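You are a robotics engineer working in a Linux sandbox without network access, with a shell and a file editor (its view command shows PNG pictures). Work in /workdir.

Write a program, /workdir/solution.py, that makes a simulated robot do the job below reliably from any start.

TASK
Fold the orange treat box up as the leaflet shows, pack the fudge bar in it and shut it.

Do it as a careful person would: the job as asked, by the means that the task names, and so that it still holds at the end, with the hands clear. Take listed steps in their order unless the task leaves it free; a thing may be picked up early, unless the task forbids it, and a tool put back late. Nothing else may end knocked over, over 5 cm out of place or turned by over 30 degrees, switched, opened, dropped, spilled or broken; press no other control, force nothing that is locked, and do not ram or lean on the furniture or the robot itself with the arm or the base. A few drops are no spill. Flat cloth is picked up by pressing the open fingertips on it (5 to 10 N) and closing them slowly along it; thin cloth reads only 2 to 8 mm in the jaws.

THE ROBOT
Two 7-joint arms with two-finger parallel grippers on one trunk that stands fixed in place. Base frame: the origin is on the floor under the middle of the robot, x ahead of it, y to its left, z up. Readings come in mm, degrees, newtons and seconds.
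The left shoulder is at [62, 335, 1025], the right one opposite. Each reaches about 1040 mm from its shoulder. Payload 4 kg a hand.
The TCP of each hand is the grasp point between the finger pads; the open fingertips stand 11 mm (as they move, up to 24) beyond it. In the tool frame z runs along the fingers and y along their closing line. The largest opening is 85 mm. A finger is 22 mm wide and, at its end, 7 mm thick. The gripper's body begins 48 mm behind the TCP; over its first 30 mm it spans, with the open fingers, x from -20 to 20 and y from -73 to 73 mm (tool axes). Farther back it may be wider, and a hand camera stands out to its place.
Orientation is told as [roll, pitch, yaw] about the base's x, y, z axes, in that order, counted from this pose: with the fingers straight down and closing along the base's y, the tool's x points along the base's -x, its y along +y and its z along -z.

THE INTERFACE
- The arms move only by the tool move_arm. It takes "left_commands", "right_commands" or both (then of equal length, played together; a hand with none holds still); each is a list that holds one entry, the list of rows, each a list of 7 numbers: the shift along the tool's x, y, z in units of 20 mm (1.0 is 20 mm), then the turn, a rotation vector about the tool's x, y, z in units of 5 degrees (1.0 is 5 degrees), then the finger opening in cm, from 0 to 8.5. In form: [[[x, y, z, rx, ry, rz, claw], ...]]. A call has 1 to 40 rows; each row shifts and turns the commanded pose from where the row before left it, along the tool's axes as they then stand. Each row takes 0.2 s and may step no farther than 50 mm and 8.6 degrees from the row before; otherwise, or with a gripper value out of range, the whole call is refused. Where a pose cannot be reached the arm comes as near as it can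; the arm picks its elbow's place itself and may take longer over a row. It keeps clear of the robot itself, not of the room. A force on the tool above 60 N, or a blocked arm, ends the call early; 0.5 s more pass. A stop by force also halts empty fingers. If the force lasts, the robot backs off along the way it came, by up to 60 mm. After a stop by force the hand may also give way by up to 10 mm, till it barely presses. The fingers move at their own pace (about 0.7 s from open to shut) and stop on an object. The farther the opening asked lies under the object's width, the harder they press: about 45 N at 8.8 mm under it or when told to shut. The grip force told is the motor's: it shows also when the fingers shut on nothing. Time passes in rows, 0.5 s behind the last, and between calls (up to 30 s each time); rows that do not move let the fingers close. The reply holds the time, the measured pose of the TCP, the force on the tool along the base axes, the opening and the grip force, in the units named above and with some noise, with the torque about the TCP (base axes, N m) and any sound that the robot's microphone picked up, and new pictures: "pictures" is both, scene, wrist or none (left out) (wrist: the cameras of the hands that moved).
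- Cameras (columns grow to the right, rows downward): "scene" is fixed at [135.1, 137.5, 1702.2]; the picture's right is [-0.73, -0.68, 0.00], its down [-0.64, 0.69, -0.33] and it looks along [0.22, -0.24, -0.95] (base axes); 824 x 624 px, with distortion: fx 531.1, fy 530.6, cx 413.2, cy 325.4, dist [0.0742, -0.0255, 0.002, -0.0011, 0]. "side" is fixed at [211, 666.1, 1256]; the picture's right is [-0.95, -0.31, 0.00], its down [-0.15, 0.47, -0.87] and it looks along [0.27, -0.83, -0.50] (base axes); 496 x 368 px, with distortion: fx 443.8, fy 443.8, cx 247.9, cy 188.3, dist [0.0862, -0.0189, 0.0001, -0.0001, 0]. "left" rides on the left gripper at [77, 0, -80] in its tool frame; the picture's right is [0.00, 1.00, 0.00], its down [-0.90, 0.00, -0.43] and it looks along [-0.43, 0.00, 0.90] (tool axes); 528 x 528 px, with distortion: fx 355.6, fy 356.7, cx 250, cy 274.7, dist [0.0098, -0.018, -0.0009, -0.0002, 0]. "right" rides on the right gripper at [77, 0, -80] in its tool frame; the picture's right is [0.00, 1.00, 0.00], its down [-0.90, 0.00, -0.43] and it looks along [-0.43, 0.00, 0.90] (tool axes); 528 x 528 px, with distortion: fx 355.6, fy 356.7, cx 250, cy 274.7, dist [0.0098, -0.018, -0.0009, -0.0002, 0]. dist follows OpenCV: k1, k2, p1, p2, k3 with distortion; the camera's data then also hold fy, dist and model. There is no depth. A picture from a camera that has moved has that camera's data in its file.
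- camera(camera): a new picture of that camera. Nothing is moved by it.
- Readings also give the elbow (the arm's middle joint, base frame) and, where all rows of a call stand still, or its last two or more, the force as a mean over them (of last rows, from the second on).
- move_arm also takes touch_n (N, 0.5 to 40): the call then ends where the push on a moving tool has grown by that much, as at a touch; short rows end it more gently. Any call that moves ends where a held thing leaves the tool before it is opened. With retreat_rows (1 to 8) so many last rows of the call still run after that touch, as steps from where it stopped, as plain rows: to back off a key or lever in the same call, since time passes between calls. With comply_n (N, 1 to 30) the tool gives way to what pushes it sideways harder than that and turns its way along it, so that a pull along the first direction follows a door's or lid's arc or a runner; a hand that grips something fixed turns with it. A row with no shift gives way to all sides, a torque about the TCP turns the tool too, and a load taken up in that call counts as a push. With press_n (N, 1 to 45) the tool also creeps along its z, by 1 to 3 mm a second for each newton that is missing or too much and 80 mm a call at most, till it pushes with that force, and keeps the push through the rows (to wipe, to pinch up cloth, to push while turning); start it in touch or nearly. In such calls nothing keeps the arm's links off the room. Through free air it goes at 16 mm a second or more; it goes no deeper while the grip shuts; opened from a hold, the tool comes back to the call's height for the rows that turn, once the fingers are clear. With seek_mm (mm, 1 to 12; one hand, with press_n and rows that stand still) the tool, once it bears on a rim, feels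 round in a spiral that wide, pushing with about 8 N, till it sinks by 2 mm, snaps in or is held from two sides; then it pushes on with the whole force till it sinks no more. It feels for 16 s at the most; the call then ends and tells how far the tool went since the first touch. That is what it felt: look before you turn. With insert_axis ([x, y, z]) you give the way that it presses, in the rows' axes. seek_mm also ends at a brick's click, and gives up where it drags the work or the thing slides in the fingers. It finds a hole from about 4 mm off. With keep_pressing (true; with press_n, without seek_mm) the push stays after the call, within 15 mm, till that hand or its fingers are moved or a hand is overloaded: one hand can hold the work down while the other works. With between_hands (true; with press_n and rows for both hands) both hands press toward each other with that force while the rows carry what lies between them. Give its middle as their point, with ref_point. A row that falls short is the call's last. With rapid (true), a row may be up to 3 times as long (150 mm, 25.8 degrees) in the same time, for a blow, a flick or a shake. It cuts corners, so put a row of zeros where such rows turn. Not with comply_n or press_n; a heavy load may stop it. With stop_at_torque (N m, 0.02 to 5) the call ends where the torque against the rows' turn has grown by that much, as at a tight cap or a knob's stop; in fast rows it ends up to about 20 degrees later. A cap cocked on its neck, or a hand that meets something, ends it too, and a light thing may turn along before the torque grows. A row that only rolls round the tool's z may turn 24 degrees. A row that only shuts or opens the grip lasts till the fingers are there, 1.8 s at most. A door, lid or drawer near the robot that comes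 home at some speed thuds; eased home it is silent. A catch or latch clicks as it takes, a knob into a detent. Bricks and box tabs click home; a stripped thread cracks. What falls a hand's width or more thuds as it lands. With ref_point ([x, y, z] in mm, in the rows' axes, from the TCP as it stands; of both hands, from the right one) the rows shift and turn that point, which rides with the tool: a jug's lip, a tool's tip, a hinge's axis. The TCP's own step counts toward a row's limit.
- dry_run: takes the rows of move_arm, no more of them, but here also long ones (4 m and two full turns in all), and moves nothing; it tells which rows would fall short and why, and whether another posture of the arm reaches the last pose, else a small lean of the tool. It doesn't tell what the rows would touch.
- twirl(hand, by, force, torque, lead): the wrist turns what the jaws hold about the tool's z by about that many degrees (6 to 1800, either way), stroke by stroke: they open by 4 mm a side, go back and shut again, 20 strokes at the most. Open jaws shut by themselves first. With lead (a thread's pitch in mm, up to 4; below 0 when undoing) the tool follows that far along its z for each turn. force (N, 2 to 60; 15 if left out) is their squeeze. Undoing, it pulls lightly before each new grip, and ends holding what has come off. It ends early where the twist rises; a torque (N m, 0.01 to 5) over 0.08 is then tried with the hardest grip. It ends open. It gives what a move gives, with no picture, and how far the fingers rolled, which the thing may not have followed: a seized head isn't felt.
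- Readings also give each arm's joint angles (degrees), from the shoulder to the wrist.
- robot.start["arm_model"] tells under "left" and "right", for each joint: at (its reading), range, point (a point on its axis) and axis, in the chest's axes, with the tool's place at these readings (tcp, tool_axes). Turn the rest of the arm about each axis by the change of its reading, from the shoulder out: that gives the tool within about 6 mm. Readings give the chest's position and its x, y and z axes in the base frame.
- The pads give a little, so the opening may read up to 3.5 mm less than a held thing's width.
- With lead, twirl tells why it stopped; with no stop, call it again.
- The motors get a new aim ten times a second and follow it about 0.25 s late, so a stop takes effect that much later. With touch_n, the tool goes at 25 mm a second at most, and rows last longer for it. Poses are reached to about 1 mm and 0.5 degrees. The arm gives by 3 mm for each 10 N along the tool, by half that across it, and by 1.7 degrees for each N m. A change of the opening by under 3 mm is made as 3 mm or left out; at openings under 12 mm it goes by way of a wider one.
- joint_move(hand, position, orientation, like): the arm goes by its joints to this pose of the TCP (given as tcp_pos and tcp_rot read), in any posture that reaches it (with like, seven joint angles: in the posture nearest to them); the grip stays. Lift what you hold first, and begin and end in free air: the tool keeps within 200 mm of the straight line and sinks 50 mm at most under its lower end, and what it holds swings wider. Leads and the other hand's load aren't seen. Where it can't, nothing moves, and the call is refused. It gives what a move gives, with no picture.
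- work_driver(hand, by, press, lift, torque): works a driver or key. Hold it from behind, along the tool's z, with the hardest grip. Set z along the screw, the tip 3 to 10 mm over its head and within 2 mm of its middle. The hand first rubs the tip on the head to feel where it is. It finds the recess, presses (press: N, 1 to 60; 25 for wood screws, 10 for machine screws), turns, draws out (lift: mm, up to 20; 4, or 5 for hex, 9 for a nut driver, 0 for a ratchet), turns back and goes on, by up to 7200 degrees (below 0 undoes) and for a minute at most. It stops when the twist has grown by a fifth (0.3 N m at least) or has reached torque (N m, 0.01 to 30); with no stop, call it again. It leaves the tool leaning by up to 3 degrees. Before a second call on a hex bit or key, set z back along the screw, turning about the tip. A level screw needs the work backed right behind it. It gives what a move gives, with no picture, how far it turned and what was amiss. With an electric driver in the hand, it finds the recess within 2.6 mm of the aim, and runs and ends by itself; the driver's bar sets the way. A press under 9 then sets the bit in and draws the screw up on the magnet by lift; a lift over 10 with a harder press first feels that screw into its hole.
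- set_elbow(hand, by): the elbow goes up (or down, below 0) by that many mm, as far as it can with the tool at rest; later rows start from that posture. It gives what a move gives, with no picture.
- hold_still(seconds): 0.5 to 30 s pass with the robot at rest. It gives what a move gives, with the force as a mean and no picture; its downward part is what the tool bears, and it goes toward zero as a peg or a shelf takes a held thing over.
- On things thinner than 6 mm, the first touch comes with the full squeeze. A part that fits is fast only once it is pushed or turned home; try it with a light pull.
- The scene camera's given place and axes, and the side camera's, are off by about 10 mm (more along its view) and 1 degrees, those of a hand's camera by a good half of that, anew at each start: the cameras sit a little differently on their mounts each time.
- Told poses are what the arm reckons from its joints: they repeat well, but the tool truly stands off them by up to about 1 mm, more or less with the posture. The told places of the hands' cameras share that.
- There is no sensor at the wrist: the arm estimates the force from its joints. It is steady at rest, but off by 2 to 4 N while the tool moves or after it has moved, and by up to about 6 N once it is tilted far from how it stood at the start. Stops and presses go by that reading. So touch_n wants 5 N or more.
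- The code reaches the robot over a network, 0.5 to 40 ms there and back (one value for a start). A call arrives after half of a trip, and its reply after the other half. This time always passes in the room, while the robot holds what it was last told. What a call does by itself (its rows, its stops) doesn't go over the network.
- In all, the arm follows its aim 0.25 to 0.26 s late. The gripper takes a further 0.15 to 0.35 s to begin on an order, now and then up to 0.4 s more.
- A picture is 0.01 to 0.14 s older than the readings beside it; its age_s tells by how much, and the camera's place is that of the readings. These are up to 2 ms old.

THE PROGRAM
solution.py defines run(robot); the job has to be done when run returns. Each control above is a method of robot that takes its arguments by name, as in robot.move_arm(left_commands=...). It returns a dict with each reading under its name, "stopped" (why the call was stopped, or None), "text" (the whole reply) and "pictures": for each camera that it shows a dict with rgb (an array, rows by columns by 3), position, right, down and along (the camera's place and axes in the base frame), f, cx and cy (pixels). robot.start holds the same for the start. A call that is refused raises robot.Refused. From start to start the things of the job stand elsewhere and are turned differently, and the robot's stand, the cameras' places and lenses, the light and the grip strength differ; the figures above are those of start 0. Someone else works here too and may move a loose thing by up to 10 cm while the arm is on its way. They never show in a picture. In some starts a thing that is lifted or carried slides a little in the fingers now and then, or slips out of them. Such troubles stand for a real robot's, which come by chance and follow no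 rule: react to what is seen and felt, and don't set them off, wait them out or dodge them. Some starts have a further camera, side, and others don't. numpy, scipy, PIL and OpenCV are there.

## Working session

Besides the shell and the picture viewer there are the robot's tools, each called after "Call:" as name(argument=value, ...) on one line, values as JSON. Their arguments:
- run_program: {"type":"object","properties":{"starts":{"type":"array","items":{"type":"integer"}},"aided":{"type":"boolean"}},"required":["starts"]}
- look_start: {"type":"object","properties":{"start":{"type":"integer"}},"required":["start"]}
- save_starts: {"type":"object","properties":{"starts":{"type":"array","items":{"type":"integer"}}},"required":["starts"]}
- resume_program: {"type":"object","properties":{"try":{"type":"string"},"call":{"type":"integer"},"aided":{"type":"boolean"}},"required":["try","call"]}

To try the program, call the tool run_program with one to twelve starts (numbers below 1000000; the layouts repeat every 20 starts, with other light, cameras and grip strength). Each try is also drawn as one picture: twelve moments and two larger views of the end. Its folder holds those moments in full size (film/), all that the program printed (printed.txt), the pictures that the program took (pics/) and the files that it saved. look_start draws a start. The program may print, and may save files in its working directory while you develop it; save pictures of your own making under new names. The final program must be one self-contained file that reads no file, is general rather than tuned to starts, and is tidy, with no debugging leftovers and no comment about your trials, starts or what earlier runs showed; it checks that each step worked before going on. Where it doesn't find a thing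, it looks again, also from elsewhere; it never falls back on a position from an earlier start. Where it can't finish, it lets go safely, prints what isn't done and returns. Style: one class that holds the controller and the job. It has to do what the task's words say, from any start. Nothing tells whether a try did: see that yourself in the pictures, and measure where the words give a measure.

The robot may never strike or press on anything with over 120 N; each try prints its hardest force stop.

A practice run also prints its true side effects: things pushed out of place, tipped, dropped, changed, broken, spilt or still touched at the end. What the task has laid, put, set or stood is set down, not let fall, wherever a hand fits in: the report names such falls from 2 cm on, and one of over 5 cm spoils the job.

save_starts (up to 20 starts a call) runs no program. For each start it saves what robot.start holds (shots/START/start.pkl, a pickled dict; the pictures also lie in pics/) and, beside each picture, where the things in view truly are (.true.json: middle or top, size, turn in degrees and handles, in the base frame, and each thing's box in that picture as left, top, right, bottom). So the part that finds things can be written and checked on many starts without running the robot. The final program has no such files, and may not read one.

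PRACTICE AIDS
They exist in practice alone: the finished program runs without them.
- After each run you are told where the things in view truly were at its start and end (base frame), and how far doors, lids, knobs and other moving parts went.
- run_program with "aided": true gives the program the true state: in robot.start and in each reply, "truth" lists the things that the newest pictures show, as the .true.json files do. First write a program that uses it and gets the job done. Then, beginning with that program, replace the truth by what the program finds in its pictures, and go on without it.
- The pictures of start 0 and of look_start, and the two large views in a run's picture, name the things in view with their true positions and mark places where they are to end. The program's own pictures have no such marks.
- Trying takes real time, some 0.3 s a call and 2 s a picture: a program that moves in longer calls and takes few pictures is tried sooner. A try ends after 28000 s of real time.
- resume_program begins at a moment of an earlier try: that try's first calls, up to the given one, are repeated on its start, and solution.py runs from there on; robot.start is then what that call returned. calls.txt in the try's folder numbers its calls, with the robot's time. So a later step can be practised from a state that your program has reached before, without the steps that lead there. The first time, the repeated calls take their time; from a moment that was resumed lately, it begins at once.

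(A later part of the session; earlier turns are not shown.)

Call:
run_program(starts=[100,101,102,103,104,105])

```text
start 100: the program ran to its end; ended at 926 s after 381 calls; force stops 0; side effects: none; picture: runs/088_start100/film.png
truly, at the start (base frame, mm): orange treat box middle [315.0, -154.0, 741.0], turned -102.0 degrees; fudge bar middle [336.0, 173.0, 751.0], turned -146.0 degrees; orange treat box inside top [318.0, -155.0, 743.0], turned -102.0 degrees; orange treat box right lid wing middle [445.0, -279.0, 741.0], turned to 0.0 degrees (shut 90.0, open 0.0); orange treat box right back ear middle [366.0, -275.0, 741.0], turned to 0.0 degrees (shut 90.0, open 0.0); orange treat box lid middle [464.0, -187.0, 741.0], turned to -0.0 degrees (shut 90.0, open 0.0); orange treat box tuck flap middle [534.0, -202.0, 741.0], turned to -0.0 degrees (shut 90.0, open 0.0); orange treat box back wall middle [390.0, -171.0, 741.0], turned to -0.0 degrees (shut 90.0, open 0.0); orange treat box left inner wall middle [350.0, 10.0, 741.0], turned to 0.0 degrees (shut 90.0, open 0.0); orange treat box left wall top middle [344.0, -17.0, 741.0], turned to 0.0 degrees (shut 90.0, open 0.0); orange treat box right outer wall middle [291.0, -265.0, 741.0], turned to -0.0 degrees (shut 90.0, open 0.0); orange treat box right wall top middle [285.0, -292.0, 741.0], turned to 0.0 degrees (shut 90.0, open 0.0); orange treat box left back ear middle [411.0, -65.0, 741.0], turned to 0.0 degrees (shut 90.0, open 0.0); orange treat box right inner wall middle [279.0, -319.0, 741.0], turned to 0.0 degrees (shut 90.0, open 0.0); orange treat box left outer wall middle [339.0, -44.0, 741.0], turned to -0.0 degrees (shut 90.0, open 0.0); orange treat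 box left lid wing middle [485.0, -94.0, 741.0], turned to 0.0 degrees (shut 90.0, open 0.0)
truly, at the end (base frame, mm): orange treat box middle [496.0, 2.0, 741.0], turned -91.0 degrees; fudge bar middle [490.0, 0.0, 754.0], turned 89.0 degrees; orange treat box inside top [500.0, 2.0, 743.0], turned -91.0 degrees; orange treat box back wall middle [548.0, 1.0, 766.0], turned to 91.1 degrees (shut 90.0, open 0.0); orange treat box lid middle [497.0, 2.0, 788.0], turned to 91.5 degrees (shut 90.0, open 0.0); orange treat box left wall top middle [498.0, 87.0, 790.0], turned to 91.4 degrees (shut 90.0, open 0.0); orange treat box left back ear middle [527.0, 87.0, 764.0], turned to 89.4 degrees (shut 90.0, open 0.0); orange treat box left lid wing middle [498.0, 79.0, 771.0], turned to 88.6 degrees (shut 90.0, open 0.0); orange treat box left inner wall middle [498.0, 83.0, 766.0], turned to 87.7 degrees (shut 90.0, open 0.0); orange treat box right wall top middle [495.0, -83.0, 790.0], turned to 91.2 degrees (shut 90.0, open 0.0); orange treat box left outer wall middle [498.0, 91.0, 766.0], turned to 89.4 degrees (shut 90.0, open 0.0); orange treat box right back ear middle [524.0, -83.0, 764.0], turned to 89.4 degrees (shut 90.0, open 0.0); orange treat box right lid wing middle [495.0, -75.0, 771.0], turned to 88.6 degrees (shut 90.0, open 0.0); orange treat box right inner wall middle [495.0, -79.0, 766.0], turned to 87.9 degrees (shut 90.0, open 0.0); orange treat box left front ear middle [468.0, 88.0, 765.0], turned to 89.4 degrees (shut 90.0, open 0.0); orange treat box right outer wall middle [495.0, -86.0, 766.0], turned to 89.4 degrees (shut 90.0, open 0.0)
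truly, parts that move: orange treat box right lid wing turns from 90 (shut) to 0 (open) degrees: 0 at the start, 0 to 94.9 on the way, 88.6 at the end; orange treat box right back ear turns from 90 (shut) to 0 (open) degrees: 0 at the start, -0.9 to 164.2 on the way, 89.4 at the end; orange treat box lid turns from 90 (shut) to 0 (open) degrees: -0 at the start, -1.4 to 91.5 on the way, 91.5 at the end; orange treat box tuck flap turns from 90 (shut) to 0 (open) degrees: -0 at the start, -0 to 106.1 on the way, 87.9 at the end; orange treat box back wall turns from 90 (shut) to 0 (open) degrees: -0 at the start, -0 to 135.1 on the way, 91.1 at the end; orange treat box left inner wall turns from 90 (shut) to 0 (open) degrees: 0 at the start, 0 to 111 on the way, 87.7 at the end; orange treat box left wall top turns from 90 (shut) to 0 (open) degrees: 0 at the start, -3.6 to 92.5 on the way, 91.4 at the end; orange treat box right outer wall turns from 90 (shut) to 0 (open) degrees: -0 at the start, -0.1 to 90.6 on the way, 89.4 at the end
The box is folded, packed and shut.

start 101: the program ran to its end; ended at 877 s after 350 calls; force stops 0; side effects: none; picture: runs/088_start101/film.png
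truly, at the start (base frame, mm): orange treat box middle [427.0, -17.0, 741.0], turned -173.0 degrees; fudge bar middle [330.0, 290.0, 751.0], turned 151.0 degrees; orange treat box inside top [427.0, -21.0, 743.0], turned -173.0 degrees; orange treat box left lid wing middle [540.0, -158.0, 741.0], turned to 0.0 degrees (shut 90.0, open 0.0); orange treat box lid middle [446.0, -168.0, 741.0], turned to -0.0 degrees (shut 90.0, open 0.0); orange treat box left back ear middle [543.0, -79.0, 741.0], turned to 0.0 degrees (shut 90.0, open 0.0); orange treat box tuck flap middle [454.0, -240.0, 741.0], turned to -0.0 degrees (shut 90.0, open 0.0); orange treat box back wall middle [436.0, -94.0, 741.0], turned to -0.0 degrees (shut 90.0, open 0.0); orange treat box left outer wall middle [539.0, -3.0, 741.0], turned to -0.0 degrees (shut 90.0, open 0.0); orange treat box right lid wing middle [352.0, -181.0, 741.0], turned to 0.0 degrees (shut 90.0, open 0.0); orange treat box left wall top middle [567.0, 0.0, 741.0], turned to 0.0 degrees (shut 90.0, open 0.0); orange treat box left inner wall middle [594.0, 4.0, 741.0], turned to 0.0 degrees (shut 90.0, open 0.0); orange treat box right back ear middle [330.0, -106.0, 741.0], turned to 0.0 degrees (shut 90.0, open 0.0); orange treat box left front ear middle [524.0, 71.0, 741.0], turned to -0.0 degrees (shut 90.0, open 0.0); orange treat box right outer wall middle [315.0, -31.0, 741.0], turned to -0.0 degrees (shut 90.0, open 0.0); orange treat box front wall middle [417.0, 59.0, 741.0], turned to 0.0 degrees (shut 90.0, open 0.0)
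truly, at the end (base frame, mm): orange treat box middle [496.0, 0.0, 741.0], turned -90.0 degrees; fudge bar middle [488.0, -1.0, 754.0], turned 91.0 degrees; orange treat box inside top [500.0, 0.0, 743.0], turned -90.0 degrees; orange treat box back wall middle [548.0, 1.0, 766.0], turned to 91.1 degrees (shut 90.0, open 0.0); orange treat box lid middle [497.0, 0.0, 788.0], turned to 91.5 degrees (shut 90.0, open 0.0); orange treat box left wall top middle [495.0, 85.0, 790.0], turned to 91.4 degrees (shut 90.0, open 0.0); orange treat box left back ear middle [525.0, 86.0, 764.0], turned to 89.4 degrees (shut 90.0, open 0.0); orange treat box left lid wing middle [496.0, 78.0, 771.0], turned to 88.6 degrees (shut 90.0, open 0.0); orange treat box left inner wall middle [495.0, 82.0, 766.0], turned to 87.8 degrees (shut 90.0, open 0.0); orange treat box left outer wall middle [495.0, 89.0, 766.0], turned to 89.4 degrees (shut 90.0, open 0.0); orange treat box right wall top middle [497.0, -85.0, 790.0], turned to 92.2 degrees (shut 90.0, open 0.0); orange treat box right back ear middle [526.0, -85.0, 764.0], turned to 89.5 degrees (shut 90.0, open 0.0); orange treat box right lid wing middle [497.0, -77.0, 771.0], turned to 88.6 degrees (shut 90.0, open 0.0); orange treat box right inner wall middle [497.0, -81.0, 766.0], turned to 86.9 degrees (shut 90.0, open 0.0); orange treat box left front ear middle [465.0, 85.0, 765.0], turned to 89.4 degrees (shut 90.0, open 0.0); orange treat box right outer wall middle [497.0, -88.0, 766.0], turned to 89.4 degrees (shut 90.0, open 0.0)
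truly, parts that move: orange treat box left lid wing turns from 90 (shut) to 0 (open) degrees: 0 at the start, 0 to 95 on the way, 88.6 at the end; orange treat box lid turns from 90 (shut) to 0 (open) degrees: -0 at the start, -1.2 to 91.5 on the way, 91.5 at the end; orange treat box left back ear turns from 90 (shut) to 0 (open) degrees: 0 at the start, -1.3 to 158.5 on the way, 89.4 at the end; orange treat box tuck flap turns from 90 (shut) to 0 (open) degrees: -0 at the start, -0 to 109.4 on the way, 87.9 at the end; orange treat box back wall turns from 90 (shut) to 0 (open) degrees: -0 at the start, -0 to 135.4 on the way, 91.1 at the end; orange treat box left outer wall turns from 90 (shut) to 0 (open) degrees: -0 at the start, -0.1 to 90.6 on the way, 89.4 at the end; orange treat box right lid wing turns from 90 (shut) to 0 (open) degrees: 0 at the start, 0 to 94.8 on the way, 88.6 at the end; orange treat box left wall top turns from 90 (shut) to 0 (open) degrees: 0 at the start, -3.2 to 92.7 on the way, 91.4 at the end
The box is folded, packed and shut.

start 102: the program ran to its end; ended at 935 s after 387 calls; force stops 0; side effects: none; picture: runs/088_start102/film.png
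truly, at the start (base frame, mm): orange treat box middle [418.0, -176.0, 741.0], turned -68.0 degrees; fudge bar middle [420.0, 129.0, 751.0], turned -156.0 degrees; orange treat box inside top [422.0, -175.0, 743.0], turned -68.0 degrees; orange treat box left lid wing middle [524.0, -31.0, 741.0], turned to 0.0 degrees (shut 90.0, open 0.0); orange treat box left back ear middle [447.0, -48.0, 741.0], turned to 0.0 degrees (shut 90.0, open 0.0); orange treat box tuck flap middle [626.0, -92.0, 741.0], turned to -0.0 degrees (shut 90.0, open 0.0); orange treat box left inner wall middle [354.0, -21.0, 741.0], turned to 0.0 degrees (shut 90.0, open 0.0); orange treat box lid middle [559.0, -119.0, 741.0], turned to -0.0 degrees (shut 90.0, open 0.0); orange treat box right outer wall middle [461.0, -281.0, 741.0], turned to -0.0 degrees (shut 90.0, open 0.0); orange treat box right wall top middle [471.0, -307.0, 741.0], turned to 0.0 degrees (shut 90.0, open 0.0); orange treat box left wall top middle [365.0, -46.0, 741.0], turned to 0.0 degrees (shut 90.0, open 0.0); orange treat box right inner wall middle [482.0, -332.0, 741.0], turned to 0.0 degrees (shut 90.0, open 0.0); orange treat box left outer wall middle [375.0, -72.0, 741.0], turned to -0.0 degrees (shut 90.0, open 0.0); orange treat box right front ear middle [389.0, -305.0, 741.0], turned to -0.0 degrees (shut 90.0, open 0.0); orange treat box right back ear middle [529.0, -247.0, 741.0], turned to 0.0 degrees (shut 90.0, open 0.0); orange treat box back wall middle [489.0, -147.0, 741.0], turned to -0.0 degrees (shut 90.0, open 0.0)
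truly, at the end (base frame, mm): orange treat box middle [486.0, 6.0, 741.0], turned -93.0 degrees; fudge bar middle [475.0, 7.0, 754.0], turned 86.0 degrees; orange treat box inside top [490.0, 6.0, 743.0], turned -93.0 degrees; orange treat box back wall middle [538.0, 3.0, 766.0], turned to 91.1 degrees (shut 90.0, open 0.0); orange treat box lid middle [486.0, 6.0, 788.0], turned to 91.5 degrees (shut 90.0, open 0.0); orange treat box left wall top middle [490.0, 91.0, 791.0], turned to 87.9 degrees (shut 90.0, open 0.0); orange treat box left back ear middle [519.0, 89.0, 764.0], turned to 89.4 degrees (shut 90.0, open 0.0); orange treat box left lid wing middle [490.0, 83.0, 771.0], turned to 88.6 degrees (shut 90.0, open 0.0); orange treat box left inner wall middle [490.0, 87.0, 767.0], turned to 91.3 degrees (shut 90.0, open 0.0); orange treat box left outer wall middle [490.0, 94.0, 766.0], turned to 89.4 degrees (shut 90.0, open 0.0); orange treat box right wall top middle [481.0, -79.0, 791.0], turned to 85.8 degrees (shut 90.0, open 0.0); orange treat box right back ear middle [511.0, -81.0, 764.0], turned to 89.5 degrees (shut 90.0, open 0.0); orange treat box right lid wing middle [482.0, -72.0, 771.0], turned to 88.6 degrees (shut 90.0, open 0.0); orange treat box right inner wall middle [481.0, -76.0, 767.0], turned to 93.3 degrees (shut 90.0, open 0.0); orange treat box left front ear middle [460.0, 92.0, 765.0], turned to 89.4 degrees (shut 90.0, open 0.0); orange treat box right outer wall middle [481.0, -83.0, 766.0], turned to 89.4 degrees (shut 90.0, open 0.0)
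truly, parts that move: orange treat box left lid wing turns from 90 (shut) to 0 (open) degrees: 0 at the start, -0.3 to 95.5 on the way, 88.6 at the end; orange treat box left back ear turns from 90 (shut) to 0 (open) degrees: 0 at the start, -1.4 to 160.5 on the way, 89.4 at the end; orange treat box tuck flap turns from 90 (shut) to 0 (open) degrees: -0 at the start, -0 to 110.1 on the way, 87.9 at the end; orange treat box left inner wall turns from 90 (shut) to 0 (open) degrees: 0 at the start, 0 to 109.2 on the way, 91.3 at the end; orange treat box lid turns from 90 (shut) to 0 (open) degrees: -0 at the start, -1.2 to 91.5 on the way, 91.5 at the end; orange treat box right outer wall turns from 90 (shut) to 0 (open) degrees: -0 at the start, -0 to 90.8 on the way, 89.4 at the end; orange treat box right wall top turns from 90 (shut) to 0 (open) degrees: 0 at the start, -2.9 to 94.7 on the way, 85.8 at the end; orange treat box left wall top turns from 90 (shut) to 0 (open) degrees: 0 at the start, -1.6 to 88.5 on the way, 87.9 at the end
The box is folded, packed and shut.

start 103: the program ran to its end; ended at 939 s after 381 calls; force stops 0; side effects: none; picture: runs/088_start103/film.png
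truly, at the start (base frame, mm): orange treat box middle [341.0, -127.0, 741.0], turned -80.0 degrees; fudge bar middle [342.0, 154.0, 751.0], turned 25.0 degrees; orange treat box inside top [345.0, -126.0, 743.0], turned -80.0 degrees; orange treat box right back ear middle [434.0, -220.0, 741.0], turned to 0.0 degrees (shut 90.0, open 0.0); orange treat box right lid wing middle [508.0, -194.0, 741.0], turned to 0.0 degrees (shut 90.0, open 0.0); orange treat box left lid wing middle [476.0, -7.0, 741.0], turned to 0.0 degrees (shut 90.0, open 0.0); orange treat box right wall top middle [365.0, -266.0, 741.0], turned to 0.0 degrees (shut 90.0, open 0.0); orange treat box right inner wall middle [370.0, -293.0, 741.0], turned to 0.0 degrees (shut 90.0, open 0.0); orange treat box right outer wall middle [360.0, -238.0, 741.0], turned to -0.0 degrees (shut 90.0, open 0.0); orange treat box lid middle [491.0, -101.0, 741.0], turned to -0.0 degrees (shut 90.0, open 0.0); orange treat box back wall middle [417.0, -114.0, 741.0], turned to -0.0 degrees (shut 90.0, open 0.0); orange treat box left back ear middle [397.0, -8.0, 741.0], turned to 0.0 degrees (shut 90.0, open 0.0); orange treat box tuck flap middle [562.0, -89.0, 741.0], turned to -0.0 degrees (shut 90.0, open 0.0); orange treat box left inner wall middle [312.0, 39.0, 741.0], turned to 0.0 degrees (shut 90.0, open 0.0); orange treat box right front ear middle [285.0, -246.0, 741.0], turned to -0.0 degrees (shut 90.0, open 0.0); orange treat box left wall top middle [316.0, 12.0, 741.0], turned to 0.0 degrees (shut 90.0, open 0.0)
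truly, at the end (base frame, mm): orange treat box middle [492.0, 3.0, 741.0], turned -90.0 degrees; fudge bar middle [484.0, 2.0, 754.0], turned -91.0 degrees; orange treat box inside top [496.0, 3.0, 743.0], turned -90.0 degrees; orange treat box back wall middle [544.0, 3.0, 766.0], turned to 91.1 degrees (shut 90.0, open 0.0); orange treat box lid middle [493.0, 3.0, 788.0], turned to 91.5 degrees (shut 90.0, open 0.0); orange treat box left wall top middle [493.0, 88.0, 791.0], turned to 89.6 degrees (shut 90.0, open 0.0); orange treat box left back ear middle [522.0, 88.0, 764.0], turned to 89.4 degrees (shut 90.0, open 0.0); orange treat box left lid wing middle [493.0, 80.0, 771.0], turned to 88.6 degrees (shut 90.0, open 0.0); orange treat box left inner wall middle [493.0, 84.0, 767.0], turned to 89.6 degrees (shut 90.0, open 0.0); orange treat box right wall top middle [492.0, -82.0, 791.0], turned to 89.4 degrees (shut 90.0, open 0.0); orange treat box left outer wall middle [493.0, 92.0, 766.0], turned to 89.4 degrees (shut 90.0, open 0.0); orange treat box right back ear middle [521.0, -82.0, 764.0], turned to 89.4 degrees (shut 90.0, open 0.0); orange treat box right lid wing middle [492.0, -74.0, 771.0], turned to 88.6 degrees (shut 90.0, open 0.0); orange treat box right inner wall middle [492.0, -78.0, 767.0], turned to 89.8 degrees (shut 90.0, open 0.0); orange treat box left front ear middle [463.0, 88.0, 765.0], turned to 89.4 degrees (shut 90.0, open 0.0); orange treat box right outer wall middle [492.0, -86.0, 766.0], turned to 89.4 degrees (shut 90.0, open 0.0)
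truly, parts that move: orange treat box right back ear turns from 90 (shut) to 0 (open) degrees: 0 at the start, -1.1 to 165.1 on the way, 89.4 at the end; orange treat box right lid wing turns from 90 (shut) to 0 (open) degrees: 0 at the start, 0 to 94.9 on the way, 88.6 at the end; orange treat box left lid wing turns from 90 (shut) to 0 (open) degrees: 0 at the start, 0 to 95.2 on the way, 88.6 at the end; orange treat box right wall top turns from 90 (shut) to 0 (open) degrees: 0 at the start, -3.1 to 96.7 on the way, 89.4 at the end; orange treat box right inner wall turns from 90 (shut) to 0 (open) degrees: 0 at the start, 0 to 109.6 on the way, 89.8 at the end; orange treat box right outer wall turns from 90 (shut) to 0 (open) degrees: -0 at the start, -0 to 90.7 on the way, 89.4 at the end; orange treat box lid turns from 90 (shut) to 0 (open) degrees: -0 at the start, -0.8 to 91.5 on the way, 91.5 at the end; orange treat box back wall turns from 90 (shut) to 0 (open) degrees: -0 at the start, -0 to 135.4 on the way, 91.1 at the end
The box is folded, packed and shut.

start 104: the program ran to its end; ended at 958 s after 389 calls; force stops 0; side effects: none; picture: runs/088_start104/film.png
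truly, at the start (base frame, mm): orange treat box middle [529.0, -191.0, 741.0], turned 23.0 degrees; fudge bar middle [330.0, 88.0, 751.0], turned -55.0 degrees; orange treat box inside top [528.0, -187.0, 743.0], turned 23.0 degrees; orange treat box tuck flap middle [443.0, 16.0, 741.0], turned to -0.0 degrees (shut 90.0, open 0.0); orange treat box lid middle [470.0, -50.0, 741.0], turned to -0.0 degrees (shut 90.0, open 0.0); orange treat box right lid wing middle [557.0, -12.0, 741.0], turned to 0.0 degrees (shut 90.0, open 0.0); orange treat box left lid wing middle [383.0, -85.0, 741.0], turned to 0.0 degrees (shut 90.0, open 0.0); orange treat box back wall middle [499.0, -119.0, 741.0], turned to -0.0 degrees (shut 90.0, open 0.0); orange treat box right back ear middle [599.0, -79.0, 741.0], turned to 0.0 degrees (shut 90.0, open 0.0); orange treat box left back ear middle [401.0, -162.0, 741.0], turned to 0.0 degrees (shut 90.0, open 0.0); orange treat box left front ear middle [459.0, -302.0, 741.0], turned to -0.0 degrees (shut 90.0, open 0.0); orange treat box front wall middle [559.0, -261.0, 741.0], turned to 0.0 degrees (shut 90.0, open 0.0); orange treat box right outer wall middle [633.0, -147.0, 741.0], turned to 0.0 degrees (shut 90.0, open 0.0); orange treat box right wall top middle [659.0, -136.0, 741.0], turned to 0.0 degrees (shut 90.0, open 0.0); orange treat box left outer wall middle [425.0, -234.0, 741.0], turned to 0.0 degrees (shut 90.0, open 0.0); orange treat box right inner wall middle [684.0, -125.0, 741.0], turned to 0.0 degrees (shut 90.0, open 0.0)
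truly, at the end (base frame, mm): orange treat box middle [492.0, 0.0, 741.0], turned -90.0 degrees; fudge bar middle [483.0, -2.0, 754.0], turned -90.0 degrees; orange treat box inside top [496.0, 0.0, 743.0], turned -90.0 degrees; orange treat box back wall middle [544.0, 0.0, 766.0], turned to 91.1 degrees (shut 90.0, open 0.0); orange treat box lid middle [493.0, 0.0, 788.0], turned to 91.5 degrees (shut 90.0, open 0.0); orange treat box left wall top middle [493.0, 85.0, 790.0], turned to 92.1 degrees (shut 90.0, open 0.0); orange treat box left back ear middle [522.0, 85.0, 764.0], turned to 89.5 degrees (shut 90.0, open 0.0); orange treat box left lid wing middle [493.0, 77.0, 771.0], turned to 88.6 degrees (shut 90.0, open 0.0); orange treat box left inner wall middle [493.0, 81.0, 766.0], turned to 87.1 degrees (shut 90.0, open 0.0); orange treat box right wall top middle [492.0, -85.0, 791.0], turned to 88.3 degrees (shut 90.0, open 0.0); orange treat box left outer wall middle [493.0, 88.0, 766.0], turned to 89.4 degrees (shut 90.0, open 0.0); orange treat box right back ear middle [522.0, -85.0, 764.0], turned to 89.4 degrees (shut 90.0, open 0.0); orange treat box right lid wing middle [492.0, -77.0, 771.0], turned to 88.6 degrees (shut 90.0, open 0.0); orange treat box right inner wall middle [492.0, -81.0, 767.0], turned to 90.8 degrees (shut 90.0, open 0.0); orange treat box left front ear middle [462.0, 85.0, 765.0], turned to 89.4 degrees (shut 90.0, open 0.0); orange treat box right outer wall middle [492.0, -89.0, 766.0], turned to 89.4 degrees (shut 90.0, open 0.0)
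truly, parts that move: orange treat box tuck flap turns from 90 (shut) to 0 (open) degrees: -0 at the start, -0 to 110.3 on the way, 88 at the end; orange treat box lid turns from 90 (shut) to 0 (open) degrees: -0 at the start, -1.3 to 91.5 on the way, 91.5 at the end; orange treat box right lid wing turns from 90 (shut) to 0 (open) degrees: 0 at the start, 0 to 95.3 on the way, 88.6 at the end; orange treat box left lid wing turns from 90 (shut) to 0 (open) degrees: 0 at the start, -0.1 to 94.8 on the way, 88.6 at the end; orange treat box back wall turns from 90 (shut) to 0 (open) degrees: -0 at the start, -0 to 135.3 on the way, 91.1 at the end; orange treat box right back ear turns from 90 (shut) to 0 (open) degrees: 0 at the start, -1 to 159.9 on the way, 89.4 at the end; orange treat box left back ear turns from 90 (shut) to 0 (open) degrees: 0 at the start, -1.2 to 167.2 on the way, 89.5 at the end; orange treat box left front ear turns from 90 (shut) to 0 (open) degrees: -0 at the start, -4 to 172 on the way, 89.4 at the end
The box is folded, packed and shut.

start 105: the program ran to its end; ended at 958 s after 401 calls; force stops 0; side effects: none; picture: runs/088_start105/film.png
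truly, at the start (base frame, mm): orange treat box middle [442.0, -63.0, 741.0], turned 150.0 degrees; fudge bar middle [440.0, 186.0, 751.0], turned -56.0 degrees; orange treat box inside top [440.0, -66.0, 743.0], turned 150.0 degrees; orange treat box left back ear middle [498.0, -182.0, 741.0], turned to 0.0 degrees (shut 90.0, open 0.0); orange treat box left lid wing middle [449.0, -243.0, 741.0], turned to 0.0 degrees (shut 90.0, open 0.0); orange treat box left outer wall middle [541.0, -119.0, 741.0], turned to -0.0 degrees (shut 90.0, open 0.0); orange treat box left wall top middle [565.0, -132.0, 741.0], turned to 0.0 degrees (shut 90.0, open 0.0); orange treat box left inner wall middle [589.0, -146.0, 741.0], turned to 0.0 degrees (shut 90.0, open 0.0); orange treat box back wall middle [404.0, -130.0, 741.0], turned to -0.0 degrees (shut 90.0, open 0.0); orange treat box lid middle [367.0, -196.0, 741.0], turned to -0.0 degrees (shut 90.0, open 0.0); orange treat box left front ear middle [573.0, -50.0, 741.0], turned to -0.0 degrees (shut 90.0, open 0.0); orange treat box tuck flap middle [331.0, -258.0, 741.0], turned to -0.0 degrees (shut 90.0, open 0.0); orange treat box front wall middle [480.0, 4.0, 741.0], turned to 0.0 degrees (shut 90.0, open 0.0); orange treat box right front ear middle [386.0, 56.0, 741.0], turned to -0.0 degrees (shut 90.0, open 0.0); orange treat box right lid wing middle [284.0, -150.0, 741.0], turned to 0.0 degrees (shut 90.0, open 0.0); orange treat box right back ear middle [311.0, -76.0, 741.0], turned to 0.0 degrees (shut 90.0, open 0.0)
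truly, at the end (base frame, mm): orange treat box middle [491.0, -2.0, 741.0], turned -89.0 degrees; fudge bar middle [483.0, -2.0, 754.0], turned -89.0 degrees; orange treat box inside top [495.0, -2.0, 743.0], turned -89.0 degrees; orange treat box back wall middle [543.0, -1.0, 766.0], turned to 91.1 degrees (shut 90.0, open 0.0); orange treat box lid middle [492.0, -2.0, 788.0], turned to 91.5 degrees (shut 90.0, open 0.0); orange treat box left wall top middle [490.0, 84.0, 791.0], turned to 89.8 degrees (shut 90.0, open 0.0); orange treat box left back ear middle [520.0, 84.0, 764.0], turned to 89.4 degrees (shut 90.0, open 0.0); orange treat box left lid wing middle [491.0, 76.0, 771.0], turned to 88.6 degrees (shut 90.0, open 0.0); orange treat box left inner wall middle [490.0, 80.0, 767.0], turned to 89.4 degrees (shut 90.0, open 0.0); orange treat box left outer wall middle [490.0, 87.0, 766.0], turned to 89.4 degrees (shut 90.0, open 0.0); orange treat box right wall top middle [492.0, -87.0, 790.0], turned to 90.7 degrees (shut 90.0, open 0.0); orange treat box right back ear middle [522.0, -86.0, 764.0], turned to 89.4 degrees (shut 90.0, open 0.0); orange treat box right lid wing middle [492.0, -79.0, 771.0], turned to 88.6 degrees (shut 90.0, open 0.0); orange treat box right inner wall middle [492.0, -83.0, 766.0], turned to 88.5 degrees (shut 90.0, open 0.0); orange treat box left front ear middle [460.0, 83.0, 765.0], turned to 89.4 degrees (shut 90.0, open 0.0); orange treat box right outer wall middle [492.0, -90.0, 766.0], turned to 89.4 degrees (shut 90.0, open 0.0)
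truly, parts that move: orange treat box left back ear turns from 90 (shut) to 0 (open) degrees: 0 at the start, -1.3 to 165.1 on the way, 89.4 at the end; orange treat box left lid wing turns from 90 (shut) to 0 (open) degrees: 0 at the start, -0.2 to 94.3 on the way, 88.6 at the end; orange treat box left outer wall turns from 90 (shut) to 0 (open) degrees: -0 at the start, -0.1 to 90.6 on the way, 89.4 at the end; orange treat box left wall top turns from 90 (shut) to 0 (open) degrees: 0 at the start, -2.7 to 93.7 on the way, 89.8 at the end; orange treat box left inner wall turns from 90 (shut) to 0 (open) degrees: 0 at the start, 0 to 108.3 on the way, 89.4 at the end; orange treat box back wall turns from 90 (shut) to 0 (open) degrees: -0 at the start, -0 to 135.3 on the way, 91.1 at the end; orange treat box lid turns from 90 (shut) to 0 (open) degrees: -0 at the start, -0.7 to 91.5 on the way, 91.5 at the end; orange treat box left front ear turns from 90 (shut) to 0 (open) degrees: -0 at the start, -4.5 to 172 on the way, 89.4 at the end
The box is folded, packed and shut.
```

View /workdir/runs/088_start102/film.png

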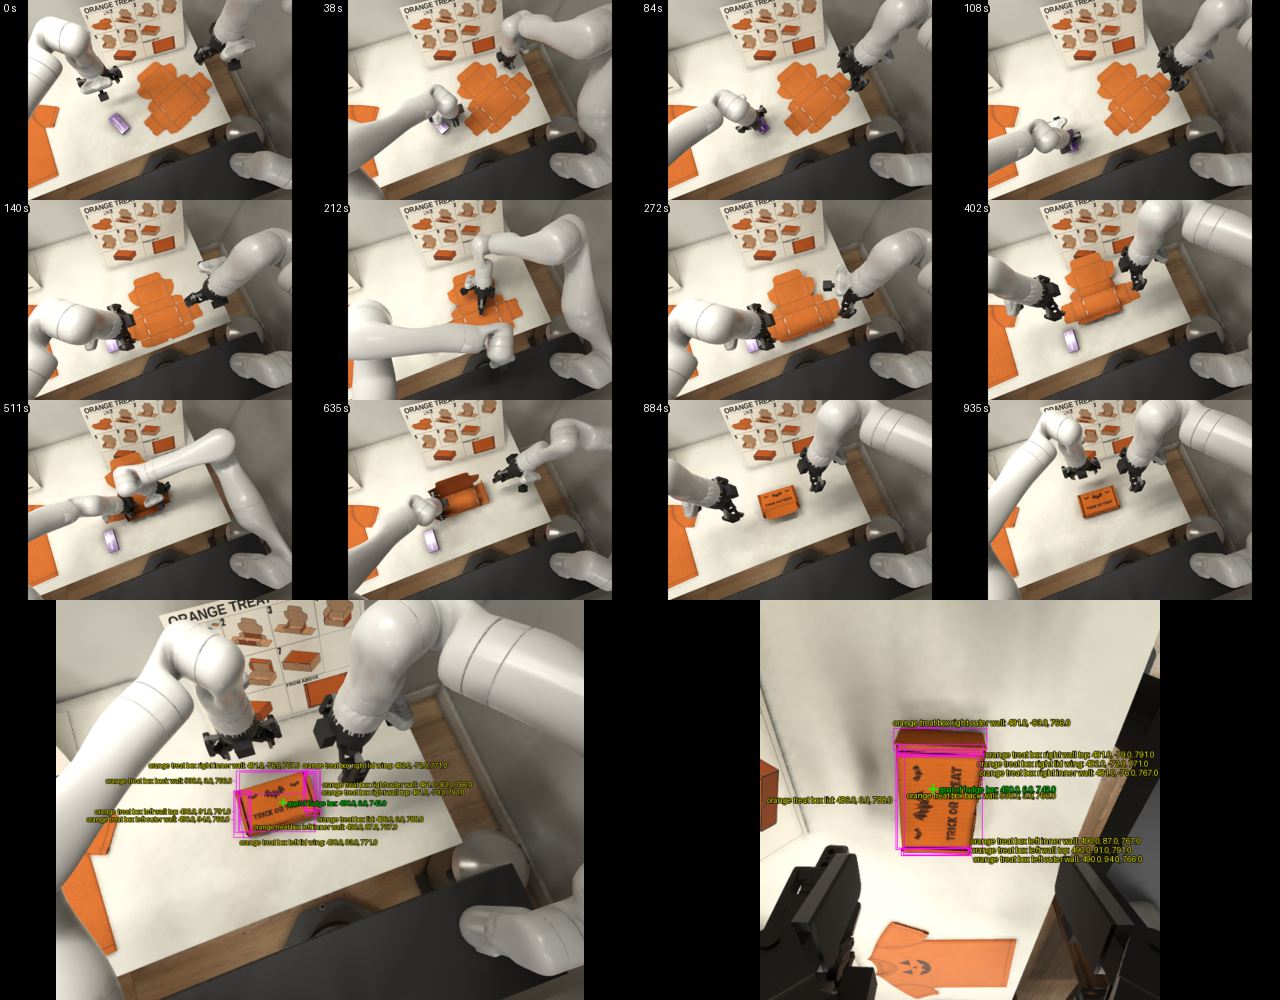

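```bash
cd /workdir; tail -n 20 runs/088_start*/printed.txt; ls runs/088_start102/film; md5sum solution.py
```

```text
==> runs/088_start100/printed.txt <==
The box is folded, packed and shut.

==> runs/088_start101/printed.txt <==
The box is folded, packed and shut.

==> runs/088_start102/printed.txt <==
The box is folded, packed and shut.

==> runs/088_start103/printed.txt <==
The box is folded, packed and shut.

==> runs/088_start104/printed.txt <==
The box is folded, packed and shut.

==> runs/088_start105/printed.txt <==
The box is folded, packed and shut.
00_0s.png
01_38s.png
02_84s.png
03_108s.png
04_140s.png
05_212s.png
06_272s.png
07_402s.png
08_511s.png
09_635s.png
10_884s.png
11_935s.png
fa698d0c1a56417343b7e9a71ba857be  solution.py
```

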